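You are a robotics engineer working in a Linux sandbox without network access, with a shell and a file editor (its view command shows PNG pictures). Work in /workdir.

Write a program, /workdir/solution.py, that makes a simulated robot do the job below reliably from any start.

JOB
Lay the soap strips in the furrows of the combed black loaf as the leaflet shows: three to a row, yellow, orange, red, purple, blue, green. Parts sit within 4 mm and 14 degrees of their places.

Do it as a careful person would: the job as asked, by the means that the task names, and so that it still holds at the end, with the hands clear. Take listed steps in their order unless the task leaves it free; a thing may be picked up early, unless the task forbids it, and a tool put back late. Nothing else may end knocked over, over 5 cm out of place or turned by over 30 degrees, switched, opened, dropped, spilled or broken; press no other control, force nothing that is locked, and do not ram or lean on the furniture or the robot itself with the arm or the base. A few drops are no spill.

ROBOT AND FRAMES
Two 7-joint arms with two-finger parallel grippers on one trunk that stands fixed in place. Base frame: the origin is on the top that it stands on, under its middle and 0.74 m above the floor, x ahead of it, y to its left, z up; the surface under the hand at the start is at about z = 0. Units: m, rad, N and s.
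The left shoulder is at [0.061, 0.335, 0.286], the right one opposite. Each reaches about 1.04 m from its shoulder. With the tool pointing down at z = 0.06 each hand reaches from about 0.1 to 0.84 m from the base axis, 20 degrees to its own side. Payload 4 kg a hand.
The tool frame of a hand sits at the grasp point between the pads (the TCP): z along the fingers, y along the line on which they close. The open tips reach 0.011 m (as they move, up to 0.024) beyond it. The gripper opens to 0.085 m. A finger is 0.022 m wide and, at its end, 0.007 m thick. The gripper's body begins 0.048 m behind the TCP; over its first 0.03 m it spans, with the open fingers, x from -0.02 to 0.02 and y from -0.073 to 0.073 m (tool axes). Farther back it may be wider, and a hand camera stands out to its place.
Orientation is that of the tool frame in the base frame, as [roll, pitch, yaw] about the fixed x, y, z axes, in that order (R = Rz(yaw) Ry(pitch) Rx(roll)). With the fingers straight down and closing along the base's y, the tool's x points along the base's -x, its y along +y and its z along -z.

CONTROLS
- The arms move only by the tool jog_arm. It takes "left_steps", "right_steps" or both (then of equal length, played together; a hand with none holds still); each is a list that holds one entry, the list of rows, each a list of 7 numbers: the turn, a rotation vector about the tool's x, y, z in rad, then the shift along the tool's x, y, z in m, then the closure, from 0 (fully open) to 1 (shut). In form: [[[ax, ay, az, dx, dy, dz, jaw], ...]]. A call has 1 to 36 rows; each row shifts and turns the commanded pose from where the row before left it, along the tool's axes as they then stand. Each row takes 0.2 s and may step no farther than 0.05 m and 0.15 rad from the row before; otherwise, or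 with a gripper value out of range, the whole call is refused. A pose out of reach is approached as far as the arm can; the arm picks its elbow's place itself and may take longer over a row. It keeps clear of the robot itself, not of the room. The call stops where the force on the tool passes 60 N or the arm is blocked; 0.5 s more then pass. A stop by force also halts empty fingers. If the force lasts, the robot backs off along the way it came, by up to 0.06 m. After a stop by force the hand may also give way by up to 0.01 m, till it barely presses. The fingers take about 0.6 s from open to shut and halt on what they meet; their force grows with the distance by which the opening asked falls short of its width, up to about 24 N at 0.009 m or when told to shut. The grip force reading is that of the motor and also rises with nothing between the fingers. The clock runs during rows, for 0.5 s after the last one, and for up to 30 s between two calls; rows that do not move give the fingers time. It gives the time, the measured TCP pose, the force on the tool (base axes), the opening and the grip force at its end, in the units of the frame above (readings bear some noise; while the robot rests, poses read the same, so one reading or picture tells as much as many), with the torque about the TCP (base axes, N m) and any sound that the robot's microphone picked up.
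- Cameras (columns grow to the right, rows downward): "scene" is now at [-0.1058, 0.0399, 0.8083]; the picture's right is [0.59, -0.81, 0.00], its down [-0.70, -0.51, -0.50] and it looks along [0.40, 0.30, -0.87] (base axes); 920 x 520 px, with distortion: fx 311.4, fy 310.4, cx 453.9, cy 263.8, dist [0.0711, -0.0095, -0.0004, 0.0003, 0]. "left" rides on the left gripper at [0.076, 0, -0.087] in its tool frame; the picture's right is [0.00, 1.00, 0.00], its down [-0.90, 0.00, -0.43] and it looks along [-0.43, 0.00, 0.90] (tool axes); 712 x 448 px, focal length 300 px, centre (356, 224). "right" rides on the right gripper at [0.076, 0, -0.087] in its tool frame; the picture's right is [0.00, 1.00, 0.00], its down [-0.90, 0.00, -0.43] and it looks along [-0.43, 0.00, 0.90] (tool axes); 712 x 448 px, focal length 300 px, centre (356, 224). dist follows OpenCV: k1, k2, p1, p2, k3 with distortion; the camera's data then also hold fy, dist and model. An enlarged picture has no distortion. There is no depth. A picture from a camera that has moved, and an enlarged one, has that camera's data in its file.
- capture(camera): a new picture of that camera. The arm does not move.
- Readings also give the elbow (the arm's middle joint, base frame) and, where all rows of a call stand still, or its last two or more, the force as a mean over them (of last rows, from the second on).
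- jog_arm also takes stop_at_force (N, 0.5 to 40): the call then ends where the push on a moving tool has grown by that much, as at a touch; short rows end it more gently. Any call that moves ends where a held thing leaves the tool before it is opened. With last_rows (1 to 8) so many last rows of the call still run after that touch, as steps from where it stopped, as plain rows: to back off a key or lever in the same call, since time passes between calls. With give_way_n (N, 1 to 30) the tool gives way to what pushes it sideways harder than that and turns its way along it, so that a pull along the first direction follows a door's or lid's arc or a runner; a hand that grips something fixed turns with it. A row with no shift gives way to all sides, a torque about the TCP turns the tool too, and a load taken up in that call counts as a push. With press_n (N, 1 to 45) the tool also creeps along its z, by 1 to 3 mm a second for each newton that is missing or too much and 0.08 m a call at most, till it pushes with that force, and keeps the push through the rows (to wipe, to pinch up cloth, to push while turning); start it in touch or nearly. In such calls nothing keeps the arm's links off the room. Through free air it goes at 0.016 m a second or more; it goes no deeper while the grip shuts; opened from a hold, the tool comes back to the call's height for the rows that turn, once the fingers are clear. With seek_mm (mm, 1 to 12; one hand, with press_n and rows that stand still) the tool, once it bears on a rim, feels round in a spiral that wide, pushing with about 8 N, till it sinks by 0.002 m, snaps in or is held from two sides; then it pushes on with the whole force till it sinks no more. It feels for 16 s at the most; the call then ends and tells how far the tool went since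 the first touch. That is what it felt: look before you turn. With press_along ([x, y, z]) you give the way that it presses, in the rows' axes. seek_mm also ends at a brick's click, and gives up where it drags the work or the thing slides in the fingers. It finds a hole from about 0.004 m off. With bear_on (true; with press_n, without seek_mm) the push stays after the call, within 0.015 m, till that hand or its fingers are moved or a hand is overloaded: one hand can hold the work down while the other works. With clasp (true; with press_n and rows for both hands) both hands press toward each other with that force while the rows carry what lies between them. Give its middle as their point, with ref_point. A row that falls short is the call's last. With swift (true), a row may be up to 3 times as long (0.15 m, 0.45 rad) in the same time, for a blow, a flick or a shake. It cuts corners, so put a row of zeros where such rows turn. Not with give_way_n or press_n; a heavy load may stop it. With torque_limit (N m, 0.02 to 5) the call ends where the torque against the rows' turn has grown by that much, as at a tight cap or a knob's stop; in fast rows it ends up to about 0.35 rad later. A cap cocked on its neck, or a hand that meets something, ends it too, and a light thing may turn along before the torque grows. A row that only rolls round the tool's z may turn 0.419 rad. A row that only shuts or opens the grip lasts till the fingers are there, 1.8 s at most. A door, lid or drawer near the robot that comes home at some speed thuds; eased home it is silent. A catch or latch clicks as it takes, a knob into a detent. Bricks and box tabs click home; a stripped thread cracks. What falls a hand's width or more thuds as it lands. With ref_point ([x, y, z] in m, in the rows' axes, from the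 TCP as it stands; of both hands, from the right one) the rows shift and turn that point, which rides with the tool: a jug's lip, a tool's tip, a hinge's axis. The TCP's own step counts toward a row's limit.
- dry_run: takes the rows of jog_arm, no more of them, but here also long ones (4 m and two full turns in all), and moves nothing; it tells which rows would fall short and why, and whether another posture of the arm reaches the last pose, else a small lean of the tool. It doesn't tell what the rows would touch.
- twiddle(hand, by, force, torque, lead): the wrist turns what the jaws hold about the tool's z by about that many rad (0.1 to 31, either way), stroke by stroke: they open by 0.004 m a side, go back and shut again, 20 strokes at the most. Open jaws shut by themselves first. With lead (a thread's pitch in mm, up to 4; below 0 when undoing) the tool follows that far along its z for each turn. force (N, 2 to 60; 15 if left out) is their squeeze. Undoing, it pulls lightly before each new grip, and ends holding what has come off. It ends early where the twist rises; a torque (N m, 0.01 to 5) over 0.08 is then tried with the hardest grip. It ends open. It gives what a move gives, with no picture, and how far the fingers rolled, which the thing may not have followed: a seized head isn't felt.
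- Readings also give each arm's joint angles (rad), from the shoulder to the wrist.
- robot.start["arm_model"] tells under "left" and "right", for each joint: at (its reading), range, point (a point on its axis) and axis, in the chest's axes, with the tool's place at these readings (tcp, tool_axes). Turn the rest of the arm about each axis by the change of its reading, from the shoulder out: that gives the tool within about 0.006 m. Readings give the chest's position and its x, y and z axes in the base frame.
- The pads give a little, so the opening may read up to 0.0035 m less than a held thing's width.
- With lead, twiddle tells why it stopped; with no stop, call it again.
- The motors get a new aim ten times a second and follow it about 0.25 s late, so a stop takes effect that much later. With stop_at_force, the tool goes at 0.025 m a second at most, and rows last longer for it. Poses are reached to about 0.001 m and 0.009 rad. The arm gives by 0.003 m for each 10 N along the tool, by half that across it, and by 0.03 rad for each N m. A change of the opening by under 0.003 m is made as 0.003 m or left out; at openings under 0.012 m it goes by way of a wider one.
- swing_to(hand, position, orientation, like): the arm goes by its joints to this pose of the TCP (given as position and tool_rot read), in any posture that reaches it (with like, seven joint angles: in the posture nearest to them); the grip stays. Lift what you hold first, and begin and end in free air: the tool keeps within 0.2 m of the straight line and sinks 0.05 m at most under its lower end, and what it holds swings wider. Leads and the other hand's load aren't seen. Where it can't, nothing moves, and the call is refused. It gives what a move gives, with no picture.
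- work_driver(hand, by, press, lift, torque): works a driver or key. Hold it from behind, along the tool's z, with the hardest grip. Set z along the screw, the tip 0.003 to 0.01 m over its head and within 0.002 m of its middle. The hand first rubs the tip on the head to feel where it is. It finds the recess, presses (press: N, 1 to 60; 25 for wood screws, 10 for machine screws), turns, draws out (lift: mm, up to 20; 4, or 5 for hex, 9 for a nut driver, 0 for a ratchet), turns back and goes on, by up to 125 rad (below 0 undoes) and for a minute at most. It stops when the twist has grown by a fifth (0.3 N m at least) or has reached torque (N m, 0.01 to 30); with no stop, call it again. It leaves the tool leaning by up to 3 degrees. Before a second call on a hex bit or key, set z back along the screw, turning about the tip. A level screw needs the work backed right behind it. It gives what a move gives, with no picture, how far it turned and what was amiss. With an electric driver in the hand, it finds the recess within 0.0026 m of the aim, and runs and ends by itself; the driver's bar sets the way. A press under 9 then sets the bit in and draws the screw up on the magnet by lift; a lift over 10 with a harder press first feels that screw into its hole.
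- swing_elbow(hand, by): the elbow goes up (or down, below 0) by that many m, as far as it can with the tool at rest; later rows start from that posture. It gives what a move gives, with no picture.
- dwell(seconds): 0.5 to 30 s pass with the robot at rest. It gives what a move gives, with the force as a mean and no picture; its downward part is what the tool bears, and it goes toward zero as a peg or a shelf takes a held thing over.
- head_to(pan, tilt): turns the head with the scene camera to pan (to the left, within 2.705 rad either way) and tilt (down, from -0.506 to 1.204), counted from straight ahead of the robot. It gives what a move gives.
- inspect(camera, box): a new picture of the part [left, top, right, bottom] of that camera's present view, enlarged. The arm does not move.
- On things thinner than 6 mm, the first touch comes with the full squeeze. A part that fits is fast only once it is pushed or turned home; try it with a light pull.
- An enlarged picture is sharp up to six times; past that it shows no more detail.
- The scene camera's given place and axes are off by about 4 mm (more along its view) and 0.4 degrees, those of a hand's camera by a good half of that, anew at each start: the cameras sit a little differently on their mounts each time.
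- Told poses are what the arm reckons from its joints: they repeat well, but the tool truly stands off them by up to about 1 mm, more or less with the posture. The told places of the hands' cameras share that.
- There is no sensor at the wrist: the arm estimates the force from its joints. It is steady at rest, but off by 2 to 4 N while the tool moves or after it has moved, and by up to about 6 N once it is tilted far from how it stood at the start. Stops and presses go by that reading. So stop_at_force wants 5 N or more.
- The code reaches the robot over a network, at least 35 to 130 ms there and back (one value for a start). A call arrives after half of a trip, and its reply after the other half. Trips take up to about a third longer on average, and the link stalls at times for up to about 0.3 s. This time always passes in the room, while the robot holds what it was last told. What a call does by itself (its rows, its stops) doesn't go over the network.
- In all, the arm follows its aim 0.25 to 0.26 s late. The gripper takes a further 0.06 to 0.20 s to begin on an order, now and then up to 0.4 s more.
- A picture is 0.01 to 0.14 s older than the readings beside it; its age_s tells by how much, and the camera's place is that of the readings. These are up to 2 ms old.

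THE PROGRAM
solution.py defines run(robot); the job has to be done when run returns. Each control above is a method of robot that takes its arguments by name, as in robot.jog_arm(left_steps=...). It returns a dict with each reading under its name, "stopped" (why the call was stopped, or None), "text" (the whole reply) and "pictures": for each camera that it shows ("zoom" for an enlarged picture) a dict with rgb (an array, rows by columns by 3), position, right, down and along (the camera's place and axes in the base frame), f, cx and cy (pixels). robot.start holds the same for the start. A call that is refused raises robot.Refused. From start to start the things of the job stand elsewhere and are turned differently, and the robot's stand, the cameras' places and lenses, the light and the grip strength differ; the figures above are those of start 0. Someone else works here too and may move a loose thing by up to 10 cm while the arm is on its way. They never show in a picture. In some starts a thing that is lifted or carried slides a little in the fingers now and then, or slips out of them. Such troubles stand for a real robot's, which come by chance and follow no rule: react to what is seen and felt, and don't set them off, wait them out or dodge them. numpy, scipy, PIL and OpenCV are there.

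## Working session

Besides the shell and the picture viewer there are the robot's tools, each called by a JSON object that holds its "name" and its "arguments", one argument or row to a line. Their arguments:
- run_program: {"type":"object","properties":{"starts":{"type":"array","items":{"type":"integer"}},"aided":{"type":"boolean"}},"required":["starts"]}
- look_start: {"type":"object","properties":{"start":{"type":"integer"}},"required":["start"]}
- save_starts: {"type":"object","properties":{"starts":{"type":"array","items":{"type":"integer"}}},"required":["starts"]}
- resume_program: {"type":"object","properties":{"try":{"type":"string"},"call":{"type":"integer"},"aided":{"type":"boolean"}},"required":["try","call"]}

Start 0 reads:
clock: 0.0
left_position: [0.4004, 0.482, 0.3865]
left_tool_rot: [-3.142, -0.002, 3.142]
left_ft_force: [0.0, 0.0, 0.0]
left_moment: [0.0, 0.0, 0.0]
left_grip_width: 0.0851
left_finger_force: 0.1
left_joint angles: [0.136, 0.15, 0.675, 1.47, -0.093, 1.557, -2.608]
left_elbow: [0.1271, 0.3281, 0.701]
right_position: [0.3723, 0.0569, 0.2888]
right_tool_rot: [3.141, 0.0, 3.14]
right_ft_force: [0.0, 0.0, 0.0]
right_moment: [0.0, 0.0, 0.0]
right_grip_width: 0.0851
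right_finger_force: 0.0
right_joint angles: [0.892, 0.466, 0.005, 1.307, -0.002, 1.367, 2.253]
right_elbow: [0.183, -0.1861, 0.6621]
chest position: [0.0001, 0.0001, 0.2857]
chest axes: [[1.0, 0.0, 0.0], [0.0, 1.0, 0.0], [0.0, 0.0, 1.0]]
head pan, tilt: [0.635, 1.047]
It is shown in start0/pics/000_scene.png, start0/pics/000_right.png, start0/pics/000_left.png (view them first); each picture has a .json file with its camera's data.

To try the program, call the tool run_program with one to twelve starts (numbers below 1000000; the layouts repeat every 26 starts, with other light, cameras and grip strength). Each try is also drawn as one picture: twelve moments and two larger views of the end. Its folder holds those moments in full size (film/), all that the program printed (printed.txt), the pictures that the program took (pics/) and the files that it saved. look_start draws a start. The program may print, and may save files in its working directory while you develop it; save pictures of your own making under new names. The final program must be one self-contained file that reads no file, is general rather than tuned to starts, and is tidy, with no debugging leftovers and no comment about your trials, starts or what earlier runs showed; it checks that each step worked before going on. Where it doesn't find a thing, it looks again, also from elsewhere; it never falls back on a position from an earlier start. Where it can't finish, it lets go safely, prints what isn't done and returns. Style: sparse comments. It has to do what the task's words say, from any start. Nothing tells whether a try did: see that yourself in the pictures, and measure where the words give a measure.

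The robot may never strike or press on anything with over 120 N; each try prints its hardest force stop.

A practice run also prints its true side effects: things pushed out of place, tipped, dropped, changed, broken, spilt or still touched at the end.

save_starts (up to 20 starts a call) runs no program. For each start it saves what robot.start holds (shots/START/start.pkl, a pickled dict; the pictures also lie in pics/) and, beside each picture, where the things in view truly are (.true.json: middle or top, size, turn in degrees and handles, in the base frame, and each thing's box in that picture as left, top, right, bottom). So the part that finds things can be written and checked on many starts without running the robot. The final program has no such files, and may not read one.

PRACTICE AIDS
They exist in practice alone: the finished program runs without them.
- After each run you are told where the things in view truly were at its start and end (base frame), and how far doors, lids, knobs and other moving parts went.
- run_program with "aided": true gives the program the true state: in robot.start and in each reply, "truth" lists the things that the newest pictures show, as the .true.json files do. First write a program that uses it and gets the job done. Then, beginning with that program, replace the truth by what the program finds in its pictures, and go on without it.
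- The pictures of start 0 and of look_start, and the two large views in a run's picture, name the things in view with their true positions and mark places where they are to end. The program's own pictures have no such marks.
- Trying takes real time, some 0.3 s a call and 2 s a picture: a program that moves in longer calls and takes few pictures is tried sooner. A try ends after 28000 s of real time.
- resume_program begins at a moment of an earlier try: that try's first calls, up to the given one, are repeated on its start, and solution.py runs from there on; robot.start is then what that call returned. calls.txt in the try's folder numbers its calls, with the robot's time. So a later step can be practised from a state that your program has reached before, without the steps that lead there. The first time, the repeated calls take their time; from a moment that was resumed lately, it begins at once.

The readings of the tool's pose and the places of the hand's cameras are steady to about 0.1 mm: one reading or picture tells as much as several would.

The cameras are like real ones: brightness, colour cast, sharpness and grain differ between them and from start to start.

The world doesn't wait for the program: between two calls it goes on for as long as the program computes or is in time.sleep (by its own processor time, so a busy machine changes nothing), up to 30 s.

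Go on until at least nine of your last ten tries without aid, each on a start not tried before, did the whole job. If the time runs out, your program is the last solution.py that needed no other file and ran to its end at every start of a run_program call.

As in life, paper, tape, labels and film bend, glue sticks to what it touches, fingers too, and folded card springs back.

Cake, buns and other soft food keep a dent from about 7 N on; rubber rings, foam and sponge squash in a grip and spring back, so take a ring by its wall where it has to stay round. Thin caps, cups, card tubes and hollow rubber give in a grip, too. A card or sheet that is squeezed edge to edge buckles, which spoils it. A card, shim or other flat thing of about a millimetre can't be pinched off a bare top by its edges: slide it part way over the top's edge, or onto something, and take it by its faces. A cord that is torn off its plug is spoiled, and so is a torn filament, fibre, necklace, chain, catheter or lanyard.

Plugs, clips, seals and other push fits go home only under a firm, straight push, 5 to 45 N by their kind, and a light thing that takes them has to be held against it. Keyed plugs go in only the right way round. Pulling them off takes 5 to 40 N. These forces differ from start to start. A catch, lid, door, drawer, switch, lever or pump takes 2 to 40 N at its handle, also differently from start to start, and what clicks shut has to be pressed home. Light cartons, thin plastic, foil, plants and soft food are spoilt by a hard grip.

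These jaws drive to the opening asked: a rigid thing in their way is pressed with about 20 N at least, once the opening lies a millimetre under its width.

```bash
cd /workdir; ls -laR . | head -60; cat start0/pics/*.json; nproc; free -g; python -V
```

```text
.:
total 16
drwxr-xr-x  4 agent agent 4096 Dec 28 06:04 .
drwxr-xr-x 22 root  root  4096 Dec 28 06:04 ..
drwxr-xr-x  2 agent agent 4096 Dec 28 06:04 pics
drwxr-xr-x  3 agent agent 4096 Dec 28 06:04 start0

./pics:
total 8
drwxr-xr-x 2 agent agent 4096 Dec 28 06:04 .
drwxr-xr-x 4 agent agent 4096 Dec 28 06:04 ..

./start0:
total 12
drwxr-xr-x 3 agent agent 4096 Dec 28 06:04 .
drwxr-xr-x 4 agent agent 4096 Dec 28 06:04 ..
drwxr-xr-x 2 agent agent 4096 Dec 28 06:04 pics

./start0/pics:
total 1596
drwxr-xr-x 2 agent agent   4096 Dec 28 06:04 .
drwxr-xr-x 3 agent agent   4096 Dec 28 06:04 ..
-rw-r--r-- 1 agent agent    197 Jan  1  1970 000_left.json
-rw-r--r-- 1 agent agent 442858 Jan  1  1970 000_left.png
-rw-r--r-- 1 agent agent    195 Jan  1  1970 000_right.json
-rw-r--r-- 1 agent agent 467326 Jan  1  1970 000_right.png
-rw-r--r-- 1 agent agent    278 Jan  1  1970 000_scene.json
-rw-r--r-- 1 agent agent 695831 Jan  1  1970 000_scene.png
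{"position": [0.3252, 0.4823, 0.4735], "right": [0.0011, 1.0, -0.0002], "down": [0.9032, -0.0009, 0.4294], "along": [0.4294, -0.0006, -0.9032], "f": 299.6, "cx": 356.0, "cy": 224.0, "age_s": 0.024}{"position": [0.2964, 0.057, 0.376], "right": [0.0025, 1.0, -0.0002], "down": [0.9025, -0.0021, 0.4307], "along": [0.4307, -0.0014, -0.9025], "f": 299.6, "cx": 356.0, "cy": 224.0, "age_s": 0.048}{"position": [-0.1058, 0.0399, 0.8083], "right": [0.5928, -0.8054, 0.0], "down": [-0.6972, -0.5132, -0.5006], "along": [0.4031, 0.2967, -0.8657], "f": 311.4, "cx": 453.9, "cy": 263.8, "fy": 310.4, "dist": [0.0711, -0.0095, -0.0004, 0.0003, 0], "model": "radial", "age_s": 0.027}2
               total        used        free      shared  buff/cache   available
Mem:               3           0           3           0           0           3
Swap:              0           0           0
Python 3.13.15
```

View /workdir/start0/pics/000_scene.png

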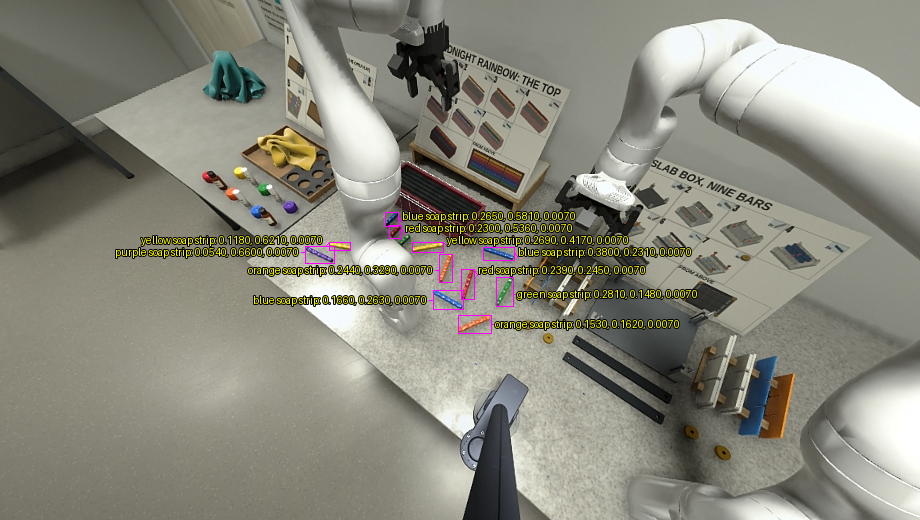

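View /workdir/start0/pics/000_right.png

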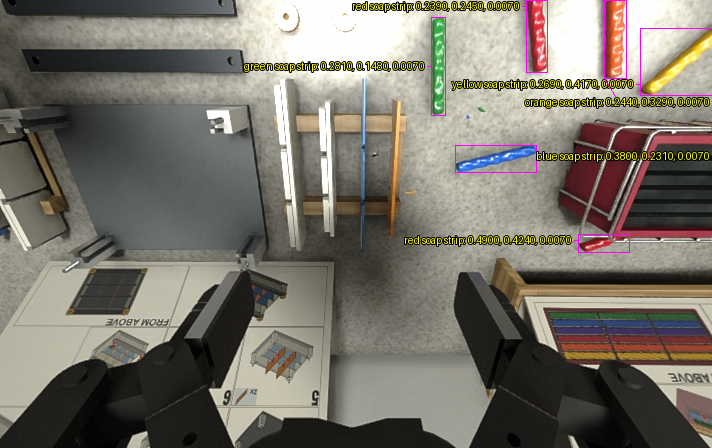

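View /workdir/start0/pics/000_left.png

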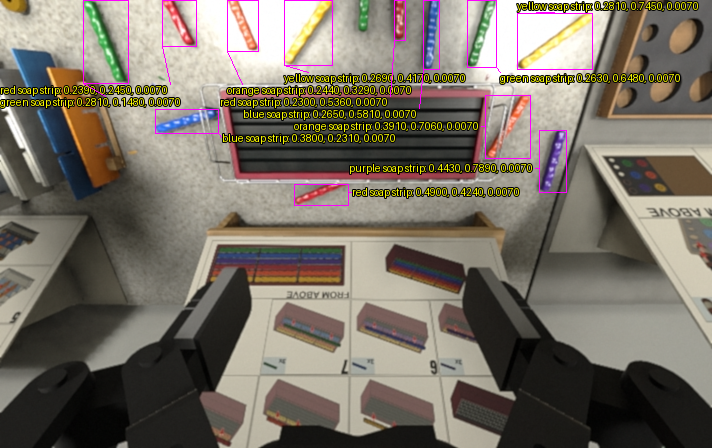

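{"name": "save_starts", "arguments": {
  "starts": [0,1,2,3,4,5,6,7,8,9,10,11,12]
}}

```text
shots/0: start.pkl, pics/000_scene.true.json, pics/000_right.true.json, pics/000_left.true.json
shots/1: start.pkl, pics/000_scene.true.json, pics/000_right.true.json, pics/000_left.true.json
shots/2: start.pkl, pics/000_scene.true.json, pics/000_right.true.json, pics/000_left.true.json
shots/3: start.pkl, pics/000_scene.true.json, pics/000_right.true.json, pics/000_left.true.json
shots/4: start.pkl, pics/000_scene.true.json, pics/000_right.true.json, pics/000_left.true.json
shots/5: start.pkl, pics/000_scene.true.json, pics/000_right.true.json, pics/000_left.true.json
shots/6: start.pkl, pics/000_scene.true.json, pics/000_right.true.json, pics/000_left.true.json
shots/7: start.pkl, pics/000_scene.true.json, pics/000_right.true.json, pics/000_left.true.json
shots/8: start.pkl, pics/000_scene.true.json, pics/000_right.true.json, pics/000_left.true.json
shots/9: start.pkl, pics/000_scene.true.json, pics/000_right.true.json, pics/000_left.true.json
shots/10: start.pkl, pics/000_scene.true.json, pics/000_right.true.json, pics/000_left.true.json
shots/11: start.pkl, pics/000_scene.true.json, pics/000_right.true.json, pics/000_left.true.json
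shots/12: start.pkl, pics/000_scene.true.json, pics/000_right.true.json, pics/000_left.true.json
```

{"name": "save_starts", "arguments": {
  "starts": [13,14,15,16,17,18,19,20,21,22,23,24,25]
}}

```text
shots/13: start.pkl, pics/000_scene.true.json, pics/000_right.true.json, pics/000_left.true.json
shots/14: start.pkl, pics/000_scene.true.json, pics/000_right.true.json, pics/000_left.true.json
shots/15: start.pkl, pics/000_scene.true.json, pics/000_right.true.json, pics/000_left.true.json
shots/16: start.pkl, pics/000_scene.true.json, pics/000_right.true.json, pics/000_left.true.json
shots/17: start.pkl, pics/000_scene.true.json, pics/000_right.true.json, pics/000_left.true.json
shots/18: start.pkl, pics/000_scene.true.json, pics/000_right.true.json, pics/000_left.true.json
shots/19: start.pkl, pics/000_scene.true.json, pics/000_right.true.json, pics/000_left.true.json
shots/20: start.pkl, pics/000_scene.true.json, pics/000_right.true.json, pics/000_left.true.json
shots/21: start.pkl, pics/000_scene.true.json, pics/000_right.true.json, pics/000_left.true.json
shots/22: start.pkl, pics/000_scene.true.json, pics/000_right.true.json, pics/000_left.true.json
shots/23: start.pkl, pics/000_scene.true.json, pics/000_right.true.json, pics/000_left.true.json
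shots/24: start.pkl, pics/000_scene.true.json, pics/000_right.true.json, pics/000_left.true.json
shots/25: start.pkl, pics/000_scene.true.json, pics/000_right.true.json, pics/000_left.true.json
```

```bash
cd /workdir; ls shots/0 shots/0/pics; for c in scene left right; do cat shots/0/pics/000_$c.true.json; echo; done; python -c "
import pickle
s=pickle.load(open('shots/0/start.pkl','rb'))
for k,v in s.items():
    if k=='pictures':
        for c,p in v.items(): print(c,{a:(b if a!='rgb' else b.shape) for a,b in p.items()})
    else: print(k,repr(v))
"; pip list 2>/dev/null
```

```text
shots/0:
pics
start.pkl

shots/0/pics:
000_left.json
000_left.png
000_left.true.json
000_right.json
000_right.png
000_right.true.json
000_scene.json
000_scene.png
000_scene.true.json
{"time_s": 0.0, "things": [{"name": "yellow soap strip", "centre": [0.269, 0.417, 0.007], "size": [0.095, 0.013, 0.015], "yaw": -41.0, "tilt": 0, "foot_top_z": [0.0, 0.015], "box": [412, 242, 443, 252]}, {"name": "yellow soap strip", "centre": [0.281, 0.745, 0.007], "size": [0.095, 0.013, 0.015], "yaw": 127.0, "tilt": 0, "foot_top_z": [0.0, 0.015]}, {"name": "yellow soap strip", "centre": [0.118, 0.621, 0.007], "size": [0.095, 0.013, 0.015], "yaw": -65.0, "tilt": 0, "foot_top_z": [0.0, 0.015], "box": [329, 242, 350, 250]}, {"name": "orange soap strip", "centre": [0.391, 0.706, 0.007], "size": [0.095, 0.013, 0.015], "yaw": -23.0, "tilt": 0, "foot_top_z": [0.0, 0.015]}, {"name": "orange soap strip", "centre": [0.244, 0.329, 0.007], "size": [0.095, 0.013, 0.015], "yaw": 19.0, "tilt": 0, "foot_top_z": [0.0, 0.015], "box": [439, 254, 452, 282]}, {"name": "orange soap strip", "centre": [0.153, 0.162, 0.007], "size": [0.095, 0.013, 0.015], "yaw": 151.0, "tilt": 0, "foot_top_z": [0.0, 0.015], "box": [458, 315, 491,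 333]}, {"name": "red soap strip", "centre": [0.239, 0.245, 0.007], "size": [0.095, 0.013, 0.015], "yaw": 19.0, "tilt": 0, "foot_top_z": [0.0, 0.015], "box": [461, 269, 474, 299]}, {"name": "red soap strip", "centre": [0.23, 0.536, 0.007], "size": [0.095, 0.013, 0.015], "yaw": 4.0, "tilt": 0, "foot_top_z": [0.0, 0.015], "box": [389, 225, 401, 238]}, {"name": "red soap strip", "centre": [0.49, 0.424, 0.007], "size": [0.095, 0.013, 0.015], "yaw": -67.0, "tilt": 0, "foot_top_z": [0.0, 0.015]}, {"name": "purple soap strip", "centre": [0.054, 0.66, 0.007], "size": [0.095, 0.013, 0.015], "yaw": -81.0, "tilt": 0, "foot_top_z": [0.0, 0.015], "box": [305, 246, 334, 263]}, {"name": "purple soap strip", "centre": [0.443, 0.789, 0.007], "size": [0.095, 0.013, 0.015], "yaw": -1.0, "tilt": 0, "foot_top_z": [0.0, 0.015]}, {"name": "blue soap strip", "centre": [0.265, 0.581, 0.007], "size": [0.095, 0.013, 0.015], "yaw": 0.0, "tilt": 0, "foot_top_z": [0.0, 0.015], "box": [385, 212, 398, 226]}, {"name": "blue soap strip", "centre": [0.166, 0.263, 0.007], "size": [0.095, 0.013, 0.015], "yaw": -85.0, "tilt": 0, "foot_top_z": [0.0, 0.015], "box": [433, 290, 463, 309]}, {"name": "blue soap strip", "centre": [0.38, 0.231, 0.007], "size": [0.095, 0.013, 0.015], "yaw": 105.0, "tilt": 0, "foot_top_z": [0.0, 0.015], "box": [483, 247, 514, 260]}, {"name": "green soap strip", "centre": [0.281, 0.148, 0.007], "size": [0.095, 0.013, 0.015], "yaw": 7.0, "tilt": 0, "foot_top_z": [0.0, 0.015], "box": [496, 277, 513, 306]}, {"name": "green soap strip", "centre": [0.263, 0.648, 0.007], "size": [0.095, 0.013, 0.015], "yaw": -10.0, "tilt": 0, "foot_top_z": [0.0, 0.015]}]}
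{"time_s": 0.0, "things": [{"name": "yellow soap strip", "centre": [0.269, 0.417, 0.007], "size": [0.095, 0.013, 0.015], "yaw": -41.0, "tilt": 0, "foot_top_z": [0.0, 0.015], "box": [284, 0, 332, 65]}, {"name": "yellow soap strip", "centre": [0.281, 0.745, 0.007], "size": [0.095, 0.013, 0.015], "yaw": 127.0, "tilt": 0, "foot_top_z": [0.0, 0.015], "box": [517, 13, 592, 69]}, {"name": "yellow soap strip", "centre": [0.118, 0.621, 0.007], "size": [0.095, 0.013, 0.015], "yaw": -65.0, "tilt": 0, "foot_top_z": [0.0, 0.015]}, {"name": "orange soap strip", "centre": [0.391, 0.706, 0.007], "size": [0.095, 0.013, 0.015], "yaw": -23.0, "tilt": 0, "foot_top_z": [0.0, 0.015], "box": [485, 95, 530, 158]}, {"name": "orange soap strip", "centre": [0.244, 0.329, 0.007], "size": [0.095, 0.013, 0.015], "yaw": 19.0, "tilt": 0, "foot_top_z": [0.0, 0.015], "box": [227, 0, 258, 51]}, {"name": "orange soap strip", "centre": [0.153, 0.162, 0.007], "size": [0.095, 0.013, 0.015], "yaw": 151.0, "tilt": 0, "foot_top_z": [0.0, 0.015]}, {"name": "red soap strip", "centre": [0.239, 0.245, 0.007], "size": [0.095, 0.013, 0.015], "yaw": 19.0, "tilt": 0, "foot_top_z": [0.0, 0.015], "box": [162, 0, 196, 46]}, {"name": "red soap strip", "centre": [0.23, 0.536, 0.007], "size": [0.095, 0.013, 0.015], "yaw": 4.0, "tilt": 0, "foot_top_z": [0.0, 0.015], "box": [394, 0, 405, 40]}, {"name": "red soap strip", "centre": [0.49, 0.424, 0.007], "size": [0.095, 0.013, 0.015], "yaw": -67.0, "tilt": 0, "foot_top_z": [0.0, 0.015], "box": [294, 184, 348, 205]}, {"name": "purple soap strip", "centre": [0.054, 0.66, 0.007], "size": [0.095, 0.013, 0.015], "yaw": -81.0, "tilt": 0, "foot_top_z": [0.0, 0.015]}, {"name": "purple soap strip", "centre": [0.443, 0.789, 0.007], "size": [0.095, 0.013, 0.015], "yaw": -1.0, "tilt": 0, "foot_top_z":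 [0.0, 0.015], "box": [539, 130, 566, 192]}, {"name": "blue soap strip", "centre": [0.265, 0.581, 0.007], "size": [0.095, 0.013, 0.015], "yaw": 0.0, "tilt": 0, "foot_top_z": [0.0, 0.015], "box": [423, 0, 439, 69]}, {"name": "blue soap strip", "centre": [0.166, 0.263, 0.007], "size": [0.095, 0.013, 0.015], "yaw": -85.0, "tilt": 0, "foot_top_z": [0.0, 0.015]}, {"name": "blue soap strip", "centre": [0.38, 0.231, 0.007], "size": [0.095, 0.013, 0.015], "yaw": 105.0, "tilt": 0, "foot_top_z": [0.0, 0.015], "box": [155, 109, 218, 133]}, {"name": "green soap strip", "centre": [0.281, 0.148, 0.007], "size": [0.095, 0.013, 0.015], "yaw": 7.0, "tilt": 0, "foot_top_z": [0.0, 0.015], "box": [83, 0, 128, 83]}, {"name": "green soap strip", "centre": [0.263, 0.648, 0.007], "size": [0.095, 0.013, 0.015], "yaw": -10.0, "tilt": 0, "foot_top_z": [0.0, 0.015], "box": [467, 0, 496, 67]}]}
{"time_s": 0.0, "things": [{"name": "yellow soap strip", "centre": [0.269, 0.417, 0.007], "size": [0.095, 0.013, 0.015], "yaw": -41.0, "tilt": 0, "foot_top_z": [0.0, 0.015], "box": [640, 28, 712, 95]}, {"name": "yellow soap strip", "centre": [0.281, 0.745, 0.007], "size": [0.095, 0.013, 0.015], "yaw": 127.0, "tilt": 0, "foot_top_z": [0.0, 0.015]}, {"name": "yellow soap strip", "centre": [0.118, 0.621, 0.007], "size": [0.095, 0.013, 0.015], "yaw": -65.0, "tilt": 0, "foot_top_z": [0.0, 0.015]}, {"name": "orange soap strip", "centre": [0.391, 0.706, 0.007], "size": [0.095, 0.013, 0.015], "yaw": -23.0, "tilt": 0, "foot_top_z": [0.0, 0.015]}, {"name": "orange soap strip", "centre": [0.244, 0.329, 0.007], "size": [0.095, 0.013, 0.015], "yaw": 19.0, "tilt": 0, "foot_top_z": [0.0, 0.015], "box": [604, 0, 626, 78]}, {"name": "orange soap strip", "centre": [0.153, 0.162, 0.007], "size": [0.095, 0.013, 0.015], "yaw": 151.0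, "tilt": 0, "foot_top_z": [0.0, 0.015]}, {"name": "red soap strip", "centre": [0.239, 0.245, 0.007], "size": [0.095, 0.013, 0.015], "yaw": 19.0, "tilt": 0, "foot_top_z": [0.0, 0.015], "box": [526, 0, 547, 72]}, {"name": "red soap strip", "centre": [0.23, 0.536, 0.007], "size": [0.095, 0.013, 0.015], "yaw": 4.0, "tilt": 0, "foot_top_z": [0.0, 0.015]}, {"name": "red soap strip", "centre": [0.49, 0.424, 0.007], "size": [0.095, 0.013, 0.015], "yaw": -67.0, "tilt": 0, "foot_top_z": [0.0, 0.015], "box": [578, 234, 629, 252]}, {"name": "purple soap strip", "centre": [0.054, 0.66, 0.007], "size": [0.095, 0.013, 0.015], "yaw": -81.0, "tilt": 0, "foot_top_z": [0.0, 0.015]}, {"name": "purple soap strip", "centre": [0.443, 0.789, 0.007], "size": [0.095, 0.013, 0.015], "yaw": -1.0, "tilt": 0, "foot_top_z": [0.0, 0.015]}, {"name": "blue soap strip", "centre": [0.265, 0.581, 0.007], "size": [0.095, 0.013, 0.015], "yaw": 0.0, "tilt": 0, "foot_top_z": [0.0, 0.015]}, {"name": "blue soap strip", "centre": [0.166, 0.263, 0.007], "size": [0.095, 0.013, 0.015], "yaw": -85.0, "tilt": 0, "foot_top_z": [0.0, 0.015]}, {"name": "blue soap strip", "centre": [0.38, 0.231, 0.007], "size": [0.095, 0.013, 0.015], "yaw": 105.0, "tilt": 0, "foot_top_z": [0.0, 0.015], "box": [455, 145, 536, 172]}, {"name": "green soap strip", "centre": [0.281, 0.148, 0.007], "size": [0.095, 0.013, 0.015], "yaw": 7.0, "tilt": 0, "foot_top_z": [0.0, 0.015], "box": [431, 17, 445, 115]}, {"name": "green soap strip", "centre": [0.263, 0.648, 0.007], "size": [0.095, 0.013, 0.015], "yaw": -10.0, "tilt": 0, "foot_top_z": [0.0, 0.015]}]}
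stopped None
text 'clock: 0.0\nleft_position: [0.4004, 0.482, 0.3865]\nleft_tool_rot: [-3.142, -0.002, 3.142]\nleft_ft_force: [0.0, 0.0, 0.0]\nleft_moment: [0.0, 0.0, 0.0]\nleft_grip_width: 0.0851\nleft_finger_force: 0.1\nleft_joint angles: [0.136, 0.15, 0.675, 1.47, -0.093, 1.557, -2.608]\nleft_elbow: [0.1271, 0.3281, 0.701]\nright_position: [0.3723, 0.0569, 0.2888]\nright_tool_rot: [3.141, 0.0, 3.14]\nright_ft_force: [0.0, 0.0, 0.0]\nright_moment: [0.0, 0.0, 0.0]\nright_grip_width: 0.0851\nright_finger_force: 0.0\nright_joint angles: [0.892, 0.466, 0.005, 1.307, -0.002, 1.367, 2.253]\nright_elbow: [0.183, -0.1861, 0.6621]\nchest position: [0.0001, 0.0001, 0.2857]\nchest axes: [[1.0, 0.0, 0.0], [0.0, 1.0, 0.0], [0.0, 0.0, 1.0]]\nhead pan, tilt: [0.635, 1.047]'
clock 0.0
left_position [0.4004, 0.482, 0.3865]
left_tool_rot [-3.142, -0.002, 3.142]
left_ft_force [0.0, 0.0, 0.0]
left_moment [0.0, 0.0, 0.0]
left_grip_width 0.0851
left_finger_force 0.1
left_joint angles [0.136, 0.15, 0.675, 1.47, -0.093, 1.557, -2.608]
left_elbow [0.1271, 0.3281, 0.701]
right_position [0.3723, 0.0569, 0.2888]
right_tool_rot [3.141, 0.0, 3.14]
right_ft_force [0.0, 0.0, 0.0]
right_moment [0.0, 0.0, 0.0]
right_grip_width 0.0851
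right_finger_force 0.0
right_joint angles [0.892, 0.466, 0.005, 1.307, -0.002, 1.367, 2.253]
right_elbow [0.183, -0.1861, 0.6621]
chest position [0.0001, 0.0001, 0.2857]
chest axes [[1.0, 0.0, 0.0], [0.0, 1.0, 0.0], [0.0, 0.0, 1.0]]
head pan, tilt [0.635, 1.047]
scene {'position': array([-0.1058,  0.0399,  0.8083]), 'right': array([ 0.5928, -0.8054,  0.    ]), 'down': array([-0.6972, -0.5132, -0.5006]), 'along': array([ 0.4031,  0.2967, -0.8657]), 'f': 311.4, 'cx': 453.9, 'cy': 263.8, 'fy': 310.4, 'dist': array([ 0.0711, -0.0095, -0.0004,  0.0003,  0.    ]), 'model': 'radial', 'age_s': 0.027, 'rgb': (520, 920, 3)}
right {'position': array([0.2964, 0.057 , 0.376 ]), 'right': array([ 2.5e-03,  1.0e+00, -2.0e-04]), 'down': array([ 0.9025, -0.0021,  0.4307]), 'along': array([ 0.4307, -0.0014, -0.9025]), 'f': 299.6, 'cx': 356.0, 'cy': 224.0, 'age_s': 0.048, 'rgb': (448, 712, 3)}
left {'position': array([0.3252, 0.4823, 0.4735]), 'right': array([ 1.1e-03,  1.0e+00, -2.0e-04]), 'down': array([ 9.032e-01, -9.000e-04,  4.294e-01]), 'along': array([ 4.294e-01, -6.000e-04, -9.032e-01]), 'f': 299.6, 'cx': 356.0, 'cy': 224.0, 'age_s': 0.024, 'rgb': (448, 712, 3)}
arm_model {'left': {'at': [0.13683, 0.14923, 0.67527, 1.46904, -0.09215, 1.55648, -2.60682], 'range': [[-3.05433, 3.05433], [-2.19911, 2.19911], [-3.05433, 3.05433], [0.03491, 2.53073], [-3.05433, 3.05433], [-2.04204, 2.04204], [-3.05433, 3.05433]], 'point': [[0.06, 0.33, -0.1283], [0.0607, 0.3353, 0.0], [0.0926, 0.3374, 0.2081], [0.1268, 0.3276, 0.4155], [0.3094, 0.4283, 0.4118], [0.4006, 0.4821, 0.4102], [0.4005, 0.482, 0.2428]], 'axis': [[0.0, 0.0, -1.0], [0.1364, 0.9907, 0.0], [0.1473, -0.0203, 0.9889], [-0.506, 0.8575, 0.093], [0.8605, 0.5093, -0.015], [-0.5094, 0.8606, 0.0009], [-0.0011, 0.0004, -1.0]], 'slides': [False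, False, False, False, False, False, False], 'tcp': [0.4004, 0.4821, 0.1007], 'tool_axes': [[-1.0, 0.0004, 0.0011], [0.0004, 1.0, 0.0004], [-0.0011, 0.0004, -1.0]]}, 'right': {'at': [0.89186, 0.46653, 0.00489, 1.30743, -0.00227, 1.36747, 2.25252], 'range': [[-3.05433, 3.05433], [-2.19911, 2.19911], [-3.05433, 3.05433], [0.03491, 2.53073], [-3.05433, 3.05433], [-2.04204, 2.04204], [-3.05433, 3.05433]], 'point': [[0.06, -0.33, -0.1283], [0.0642, -0.3334, 0.0], [0.1286, -0.2637, 0.1879], [0.183, -0.1861, 0.3758], [0.307, -0.0238, 0.3338], [0.3724, 0.0568, 0.3124], [0.3723, 0.0569, 0.1449]], 'axis': [[0.0, 0.0, 1.0], [-0.7783, 0.6279, 0.0], [-0.2824, -0.3501, -0.8931], [-0.7755, 0.6313, -0.0022], [-0.6187, -0.7593, 0.2017], [-0.7753, 0.6317, 0.0001], [-0.0001, -0.0003, 1.0]], 'slides': [False, False, False, False, False, False, False], 'tcp': [0.3724, 0.057, 0.0029], 'tool_axes': [[-1.0, 0.0019, -0.0001], [0.0019, 1.0, 0.0003], [0.0001, 0.0003, -1.0]]}}
```

```bash
cd /workdir; python - <<'E'
import json,pickle,numpy as np
for s in range(26):
    st=pickle.load(open(f'shots/{s}/start.pkl','rb'))
    T={}
    for c in ['scene','left','right']:
        for t in json.load(open(f'shots/{s}/pics/000_{c}.true.json'))['things']:
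            T[(t['name'],tuple(t['centre']))]=t
    P=np.array([t['centre'] for t in T.values()])
    print(s,len(T),set((tuple(t['size']),t['centre'][2]) for t in T.values()),P.min(0)[:2],P.max(0)[:2],st['left_position'],st['right_position'],st['head pan, tilt'],set(n for n,_ in T if 'soap strip' not in n))
E
python -c "
import cv2,scipy,PIL,numpy;print(cv2.__version__,scipy.__version__,PIL.__version__,numpy.__version__)"; python -c "import matplotlib"; python -c "import torch"; python -c "import sklearn"; which gcc
```

```text
0 16 {((0.095, 0.013, 0.015), 0.007)} [0.054 0.148] [0.49  0.789] [0.4004, 0.482, 0.3865] [0.3723, 0.0569, 0.2888] [0.635, 1.047] set()
1 16 {((0.095, 0.013, 0.015), 0.007)} [ 0.134 -0.241] [0.462 0.358] [0.5467, 0.4618, 0.2814] [0.3758, -0.013, 0.3288] [0.147, 1.138] set()
2 16 {((0.095, 0.013, 0.015), 0.007)} [ 0.076 -0.256] [0.504 0.386] [0.463, 0.2839, 0.3457] [0.4282, -0.1676, 0.2967] [-0.016, 1.183] set()
3 16 {((0.095, 0.013, 0.015), 0.007)} [ 0.136 -0.054] [0.507 0.542] [0.4043, 0.4797, 0.3087] [0.3736, 0.0496, 0.3497] [0.555, 1.171] set()
4 16 {((0.095, 0.013, 0.015), 0.007)} [ 0.123 -0.012] [0.466 0.6  ] [0.4391, 0.6109, 0.3068] [0.3761, 0.0221, 0.3439] [0.56, 1.101] set()
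5 16 {((0.095, 0.013, 0.015), 0.007)} [ 0.044 -0.087] [0.57  0.533] [0.4237, 0.4623, 0.3784] [0.3758, 0.0132, 0.2596] [0.524, 1.114] set()
6 16 {((0.095, 0.013, 0.015), 0.007)} [ 0.103 -0.246] [0.531 0.359] [0.3957, 0.234, 0.3072] [0.3735, -0.0472, 0.3392] [0.246, 1.121] set()
7 16 {((0.095, 0.013, 0.015), 0.007)} [0.079 0.128] [0.476 0.769] [0.0621, 0.6768, 0.3757] [0.3742, 0.0382, 0.2595] [0.967, 1.11] set()
8 16 {((0.095, 0.013, 0.015), 0.007)} [ 0.088 -0.265] [0.48  0.388] [0.3195, 0.1992, 0.3829] [0.4446, -0.1183, 0.3013] [0.012, 1.143] set()
9 16 {((0.095, 0.013, 0.015), 0.007)} [0.09  0.171] [0.516 0.731] [0.2072, 0.7816, 0.2943] [0.3757, 0.0248, 0.3057] [0.59, 1.073] set()
10 16 {((0.095, 0.013, 0.015), 0.007)} [0.088 0.126] [0.527 0.754] [0.2074, 0.7817, 0.2924] [0.4596, 0.0113, 0.3597] [0.997, 1.121] set()
11 16 {((0.095, 0.013, 0.015), 0.007)} [ 0.092 -0.224] [0.594 0.375] [0.5026, 0.375, 0.3424] [0.4521, -0.0835, 0.2976] [0.253, 1.11] set()
12 16 {((0.095, 0.013, 0.015), 0.007)} [ 0.034 -0.028] [0.454 0.578] [0.4605, 0.5952, 0.2802] [0.3717, 0.0592, 0.26] [0.565, 1.127] set()
13 16 {((0.095, 0.013, 0.015), 0.007)} [ 0.087 -0.052] [0.491 0.591] [0.4979, 0.5602, 0.2827] [0.3726, 0.044, 0.2806] [0.365, 1.103] set()
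14 16 {((0.095, 0.013, 0.015), 0.007)} [ 0.128 -0.275] [0.487 0.38 ] [0.3896, 0.2448, 0.3746] [0.3734, -0.0438, 0.2887] [0.199, 1.101] set()
15 16 {((0.095, 0.013, 0.015), 0.007)} [ 0.101 -0.174] [0.504 0.47 ] [0.4274, 0.6419, 0.3378] [0.3746, 0.0312, 0.3572] [0.25, 1.093] set()
16 16 {((0.095, 0.013, 0.015), 0.007)} [0.088 0.056] [0.499 0.682] [0.4038, 0.4796, 0.3532] [0.372, 0.0592, 0.304] [0.728, 0.951] set()
17 16 {((0.095, 0.013, 0.015), 0.007)} [ 0.105 -0.229] [0.552 0.387] [0.4124, 0.3549, 0.3705] [0.375, -0.0269, 0.3862] [0.154, 1.201] set()
18 16 {((0.095, 0.013, 0.015), 0.007)} [ 0.105 -0.19 ] [0.519 0.478] [0.4535, 0.5188, 0.3656] [0.3744, 0.0393, 0.259] [0.101, 1.124] set()
19 16 {((0.095, 0.013, 0.015), 0.007)} [ 0.12  -0.239] [0.487 0.39 ] [0.4885, 0.3615, 0.2948] [0.3756, -0.0119, 0.3803] [0.182, 1.089] set()
20 16 {((0.095, 0.013, 0.015), 0.007)} [ 0.084 -0.275] [0.481 0.388] [0.4907, 0.234, 0.2844] [0.3687, -0.0762, 0.3234] [0.145, 1.145] set()
21 16 {((0.095, 0.013, 0.015), 0.007)} [0.061 0.115] [0.489 0.747] [0.0621, 0.6761, 0.3493] [0.452, 0.0851, 0.3162] [1.105, 1.073] set()
22 16 {((0.095, 0.013, 0.015), 0.007)} [ 0.089 -0.083] [0.437 0.576] [0.4006, 0.4278, 0.3226] [0.3745, 0.0336, 0.2594] [0.501, 1.087] set()
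23 16 {((0.095, 0.013, 0.015), 0.007)} [0.092 0.192] [0.537 0.767] [0.0623, 0.6766, 0.3327] [0.3752, 0.0299, 0.3666] [0.607, 0.843] set()
24 16 {((0.095, 0.013, 0.015), 0.007)} [ 0.083 -0.094] [0.489 0.584] [0.3695, 0.5036, 0.3251] [0.4527, 0.0794, 0.3308] [0.475, 1.103] set()
25 16 {((0.095, 0.013, 0.015), 0.007)} [ 0.104 -0.191] [0.448 0.447] [0.4408, 0.6081, 0.3004] [0.4525, 0.08, 0.315] [-0.098, 1.155] set()
4.12.0 1.16.1 12.3.0 2.3.5Traceback (most recent call last):
  File "<string>", line 1, in <module>
    import matplotlib
ModuleNotFoundError: No module named 'matplotlib'
Traceback (most recent call last):
  File "<string>", line 1, in <module>
    import torch
ModuleNotFoundError: No module named 'torch'
Traceback (most recent call last):
  File "<string>", line 1, in <module>
    import sklearn
ModuleNotFoundError: No module named 'sklearn'
which: no gcc in (/usr/local/sbin:/usr/local/bin:/usr/sbin:/usr/bin:/sbin:/bin)
```

```bash
cd /workdir; mkdir -p v; python - <<'E'
from PIL import Image
for k in range(0,26,6):
    ims=[Image.open(f'shots/{s}/pics/000_scene.png') for s in range(k,min(k+6,26))]
    W=Image.new('RGB',(920*2,520*3))
    for i,im in enumerate(ims): W.paste(im,(920*(i%2),520*(i//2)))
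    W.save(f'v/sc{k}.png')
E
```

```text
(no output)
```

View /workdir/v/sc0.png

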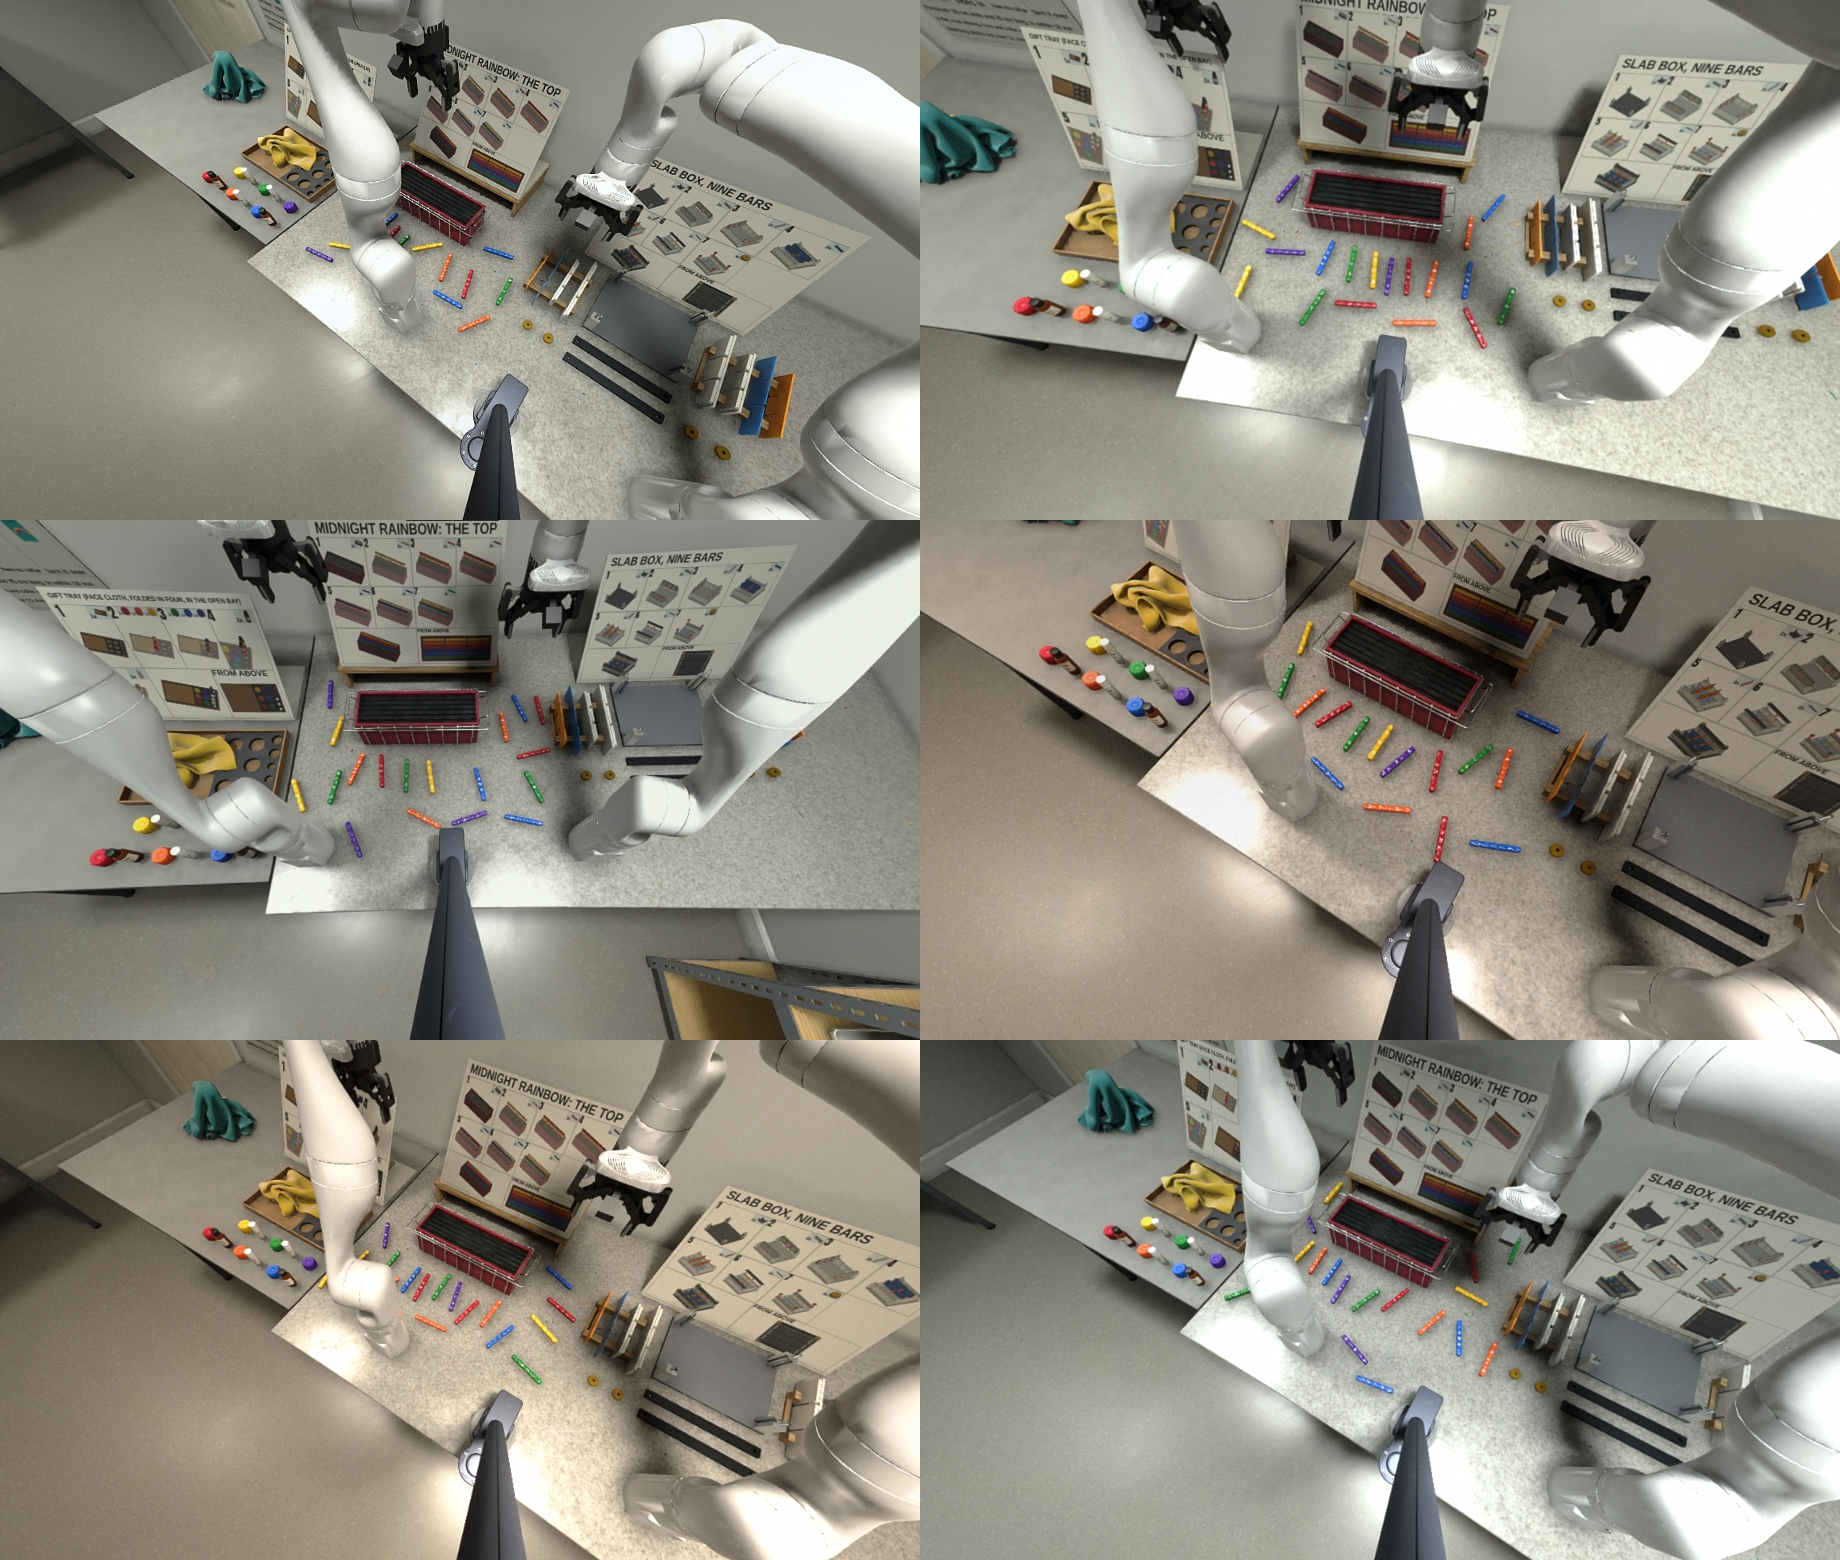

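```bash
cd /workdir; cat > solution.py <<'E'
import numpy as np
def run(robot):
    r=robot.inspect(camera="scene", box=[290,0,530,170])
    print(r['text'])
    r=robot.inspect(camera="scene", box=[400,95,510,155])
    r=robot.inspect(camera="scene", box=[330,150,500,240])
    r=robot.inspect(camera="left", box=[0,0,356,224])
    r=robot.capture(camera="left")
    r=robot.capture(camera="right")
    r=robot.inspect(camera="scene", box=[310,10,420,70])
    r=robot.inspect(camera="scene", box=[400,10,510,70])
    r=robot.inspect(camera="scene", box=[310,60,420,120])
    r=robot.inspect(camera="scene", box=[400,60,510,120])
E
```

```text
(no output)
```

{"name": "run_program", "arguments": {
  "starts": [2],
  "aided": true
}}

```text
start 2: the program ran to its end; ended at 1 s after 10 calls; force stops 0; side effects: none; picture: runs/003_start2/film.png
truly, at the start (base frame, m): yellow soap strip middle [0.238, 0.054, 0.007], turned 8.0 degrees; yellow soap strip middle [0.192, 0.386, 0.007], turned -157.0 degrees; yellow soap strip middle [0.38, 0.31, 0.007], turned -12.0 degrees; orange soap strip middle [0.264, 0.249, 0.007], turned 161.0 degrees; orange soap strip middle [0.124, 0.069, 0.007], turned -119.0 degrees; orange soap strip middle [0.387, -0.151, 0.007], turned 6.0 degrees; red soap strip middle [0.302, -0.225, 0.007], turned 104.0 degrees; red soap strip middle [0.258, 0.182, 0.007], turned 5.0 degrees; red soap strip middle [0.441, -0.256, 0.007], turned -173.0 degrees; purple soap strip middle [0.076, 0.237, 0.007], turned -155.0 degrees; purple soap strip middle [0.504, 0.344, 0.007], turned 4.0 degrees; purple soap strip middle [0.123, -0.045, 0.007], turned 108.0 degrees; blue soap strip middle [0.216, -0.076, 0.007], turned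 12.0 degrees; blue soap strip middle [0.116, -0.18, 0.007], turned -103.0 degrees; blue soap strip middle [0.449, -0.2, 0.007], turned 20.0 degrees; green soap strip middle [0.206, -0.214, 0.007], turned -159.0 degrees
truly, at the end (base frame, m): yellow soap strip middle [0.238, 0.054, 0.007], turned 8.0 degrees; yellow soap strip middle [0.192, 0.386, 0.007], turned -157.0 degrees; yellow soap strip middle [0.38, 0.31, 0.007], turned -12.0 degrees; orange soap strip middle [0.264, 0.249, 0.007], turned 161.0 degrees; orange soap strip middle [0.124, 0.069, 0.007], turned -119.0 degrees; orange soap strip middle [0.387, -0.151, 0.007], turned 6.0 degrees; red soap strip middle [0.302, -0.225, 0.007], turned 104.0 degrees; red soap strip middle [0.258, 0.182, 0.007], turned 5.0 degrees; red soap strip middle [0.441, -0.256, 0.007], turned -173.0 degrees; purple soap strip middle [0.076, 0.237, 0.007], turned -155.0 degrees; purple soap strip middle [0.504, 0.344, 0.007], turned 4.0 degrees; purple soap strip middle [0.123, -0.045, 0.007], turned 108.0 degrees; blue soap strip middle [0.216, -0.076, 0.007], turned 12.0 degrees; blue soap strip middle [0.116, -0.18, 0.007], turned -103.0 degrees; blue soap strip middle [0.449, -0.2, 0.007], turned 20.0 degrees; green soap strip middle [0.206, -0.214, 0.007], turned -159.0 degrees
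3.19 times; it has an f, cx and cy of its own
```

{"name": "look_start", "arguments": {
  "start": 2
}}

```text
clock: 0.0
left_position: [0.463, 0.2839, 0.3457]
left_tool_rot: [-3.141, 0.0, 3.14]
left_ft_force: [0.0, 0.0, 0.0]
left_moment: [0.0, 0.0, 0.0]
left_grip_width: 0.0853
left_finger_force: 0.0
left_joint angles: [-0.689, 0.496, -1.297, 1.449, 0.475, 1.55, 2.56]
left_elbow: [0.2039, 0.4619, 0.659]
right_position: [0.4282, -0.1676, 0.2967]
right_tool_rot: [-3.141, 0.0, 3.141]
right_ft_force: [0.0, 0.0, 0.0]
right_moment: [0.0, 0.0, 0.0]
right_grip_width: 0.0853
right_finger_force: 0.1
right_joint angles: [-0.171, 0.339, -0.798, 1.593, 0.248, 1.314, 2.478]
right_elbow: [0.192, -0.36, 0.684]
chest position: [0.0002, 0.0001, 0.2858]
chest axes: [[1.0, 0.0004, 0.0], [-0.0004, 1.0, 0.0], [0.0, 0.0, 1.0]]
head pan, tilt: [-0.016, 1.183]
pictures: runs/004_start2/pics/000_scene.png, runs/004_start2/pics/000_right.png, runs/004_start2/pics/000_left.png
```

```bash
cd /workdir; ls -R runs/003_start2; cat runs/003_start2/calls.txt; python -c "
from PIL import Image
import glob
for f in sorted(glob.glob('runs/003_start2/pics/*.png')): print(f,Image.open(f).size)"
```

```text
runs/003_start2:
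calls.txt
film
film.png
pics
printed.txt
solution.py

runs/003_start2/film:
00_0s.png
01_0s.png
02_0s.png
03_0s.png
04_0s.png
05_0s.png
06_1s.png
07_1s.png
08_1s.png
09_1s.png
10_1s.png
11_1s.png

runs/003_start2/pics:
000_left.json
000_left.png
000_right.json
000_right.png
000_scene.json
000_scene.png
001_zoom.json
001_zoom.png
002_zoom.json
002_zoom.png
003_zoom.json
003_zoom.png
004_zoom.json
004_zoom.png
005_left.json
005_left.png
006_right.json
006_right.png
007_zoom.json
007_zoom.png
008_zoom.json
008_zoom.png
009_zoom.json
009_zoom.png
010_zoom.json
010_zoom.png
1 0.1 s inspect
2 0.2 s inspect
3 0.4 s inspect
4 0.5 s inspect
5 0.7 s capture
6 0.8 s capture
7 0.9 s inspect
8 1.1 s inspect
9 1.2 s inspect
10 1.4 s inspect
runs/003_start2/pics/000_left.png (712, 448)
runs/003_start2/pics/000_right.png (712, 448)
runs/003_start2/pics/000_scene.png (920, 520)
runs/003_start2/pics/001_zoom.png (920, 518)
runs/003_start2/pics/002_zoom.png (920, 518)
runs/003_start2/pics/003_zoom.png (920, 518)
runs/003_start2/pics/004_zoom.png (712, 448)
runs/003_start2/pics/005_left.png (712, 448)
runs/003_start2/pics/006_right.png (712, 448)
runs/003_start2/pics/007_zoom.png (920, 518)
runs/003_start2/pics/008_zoom.png (920, 518)
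runs/003_start2/pics/009_zoom.png (920, 518)
runs/003_start2/pics/010_zoom.png (920, 518)
```

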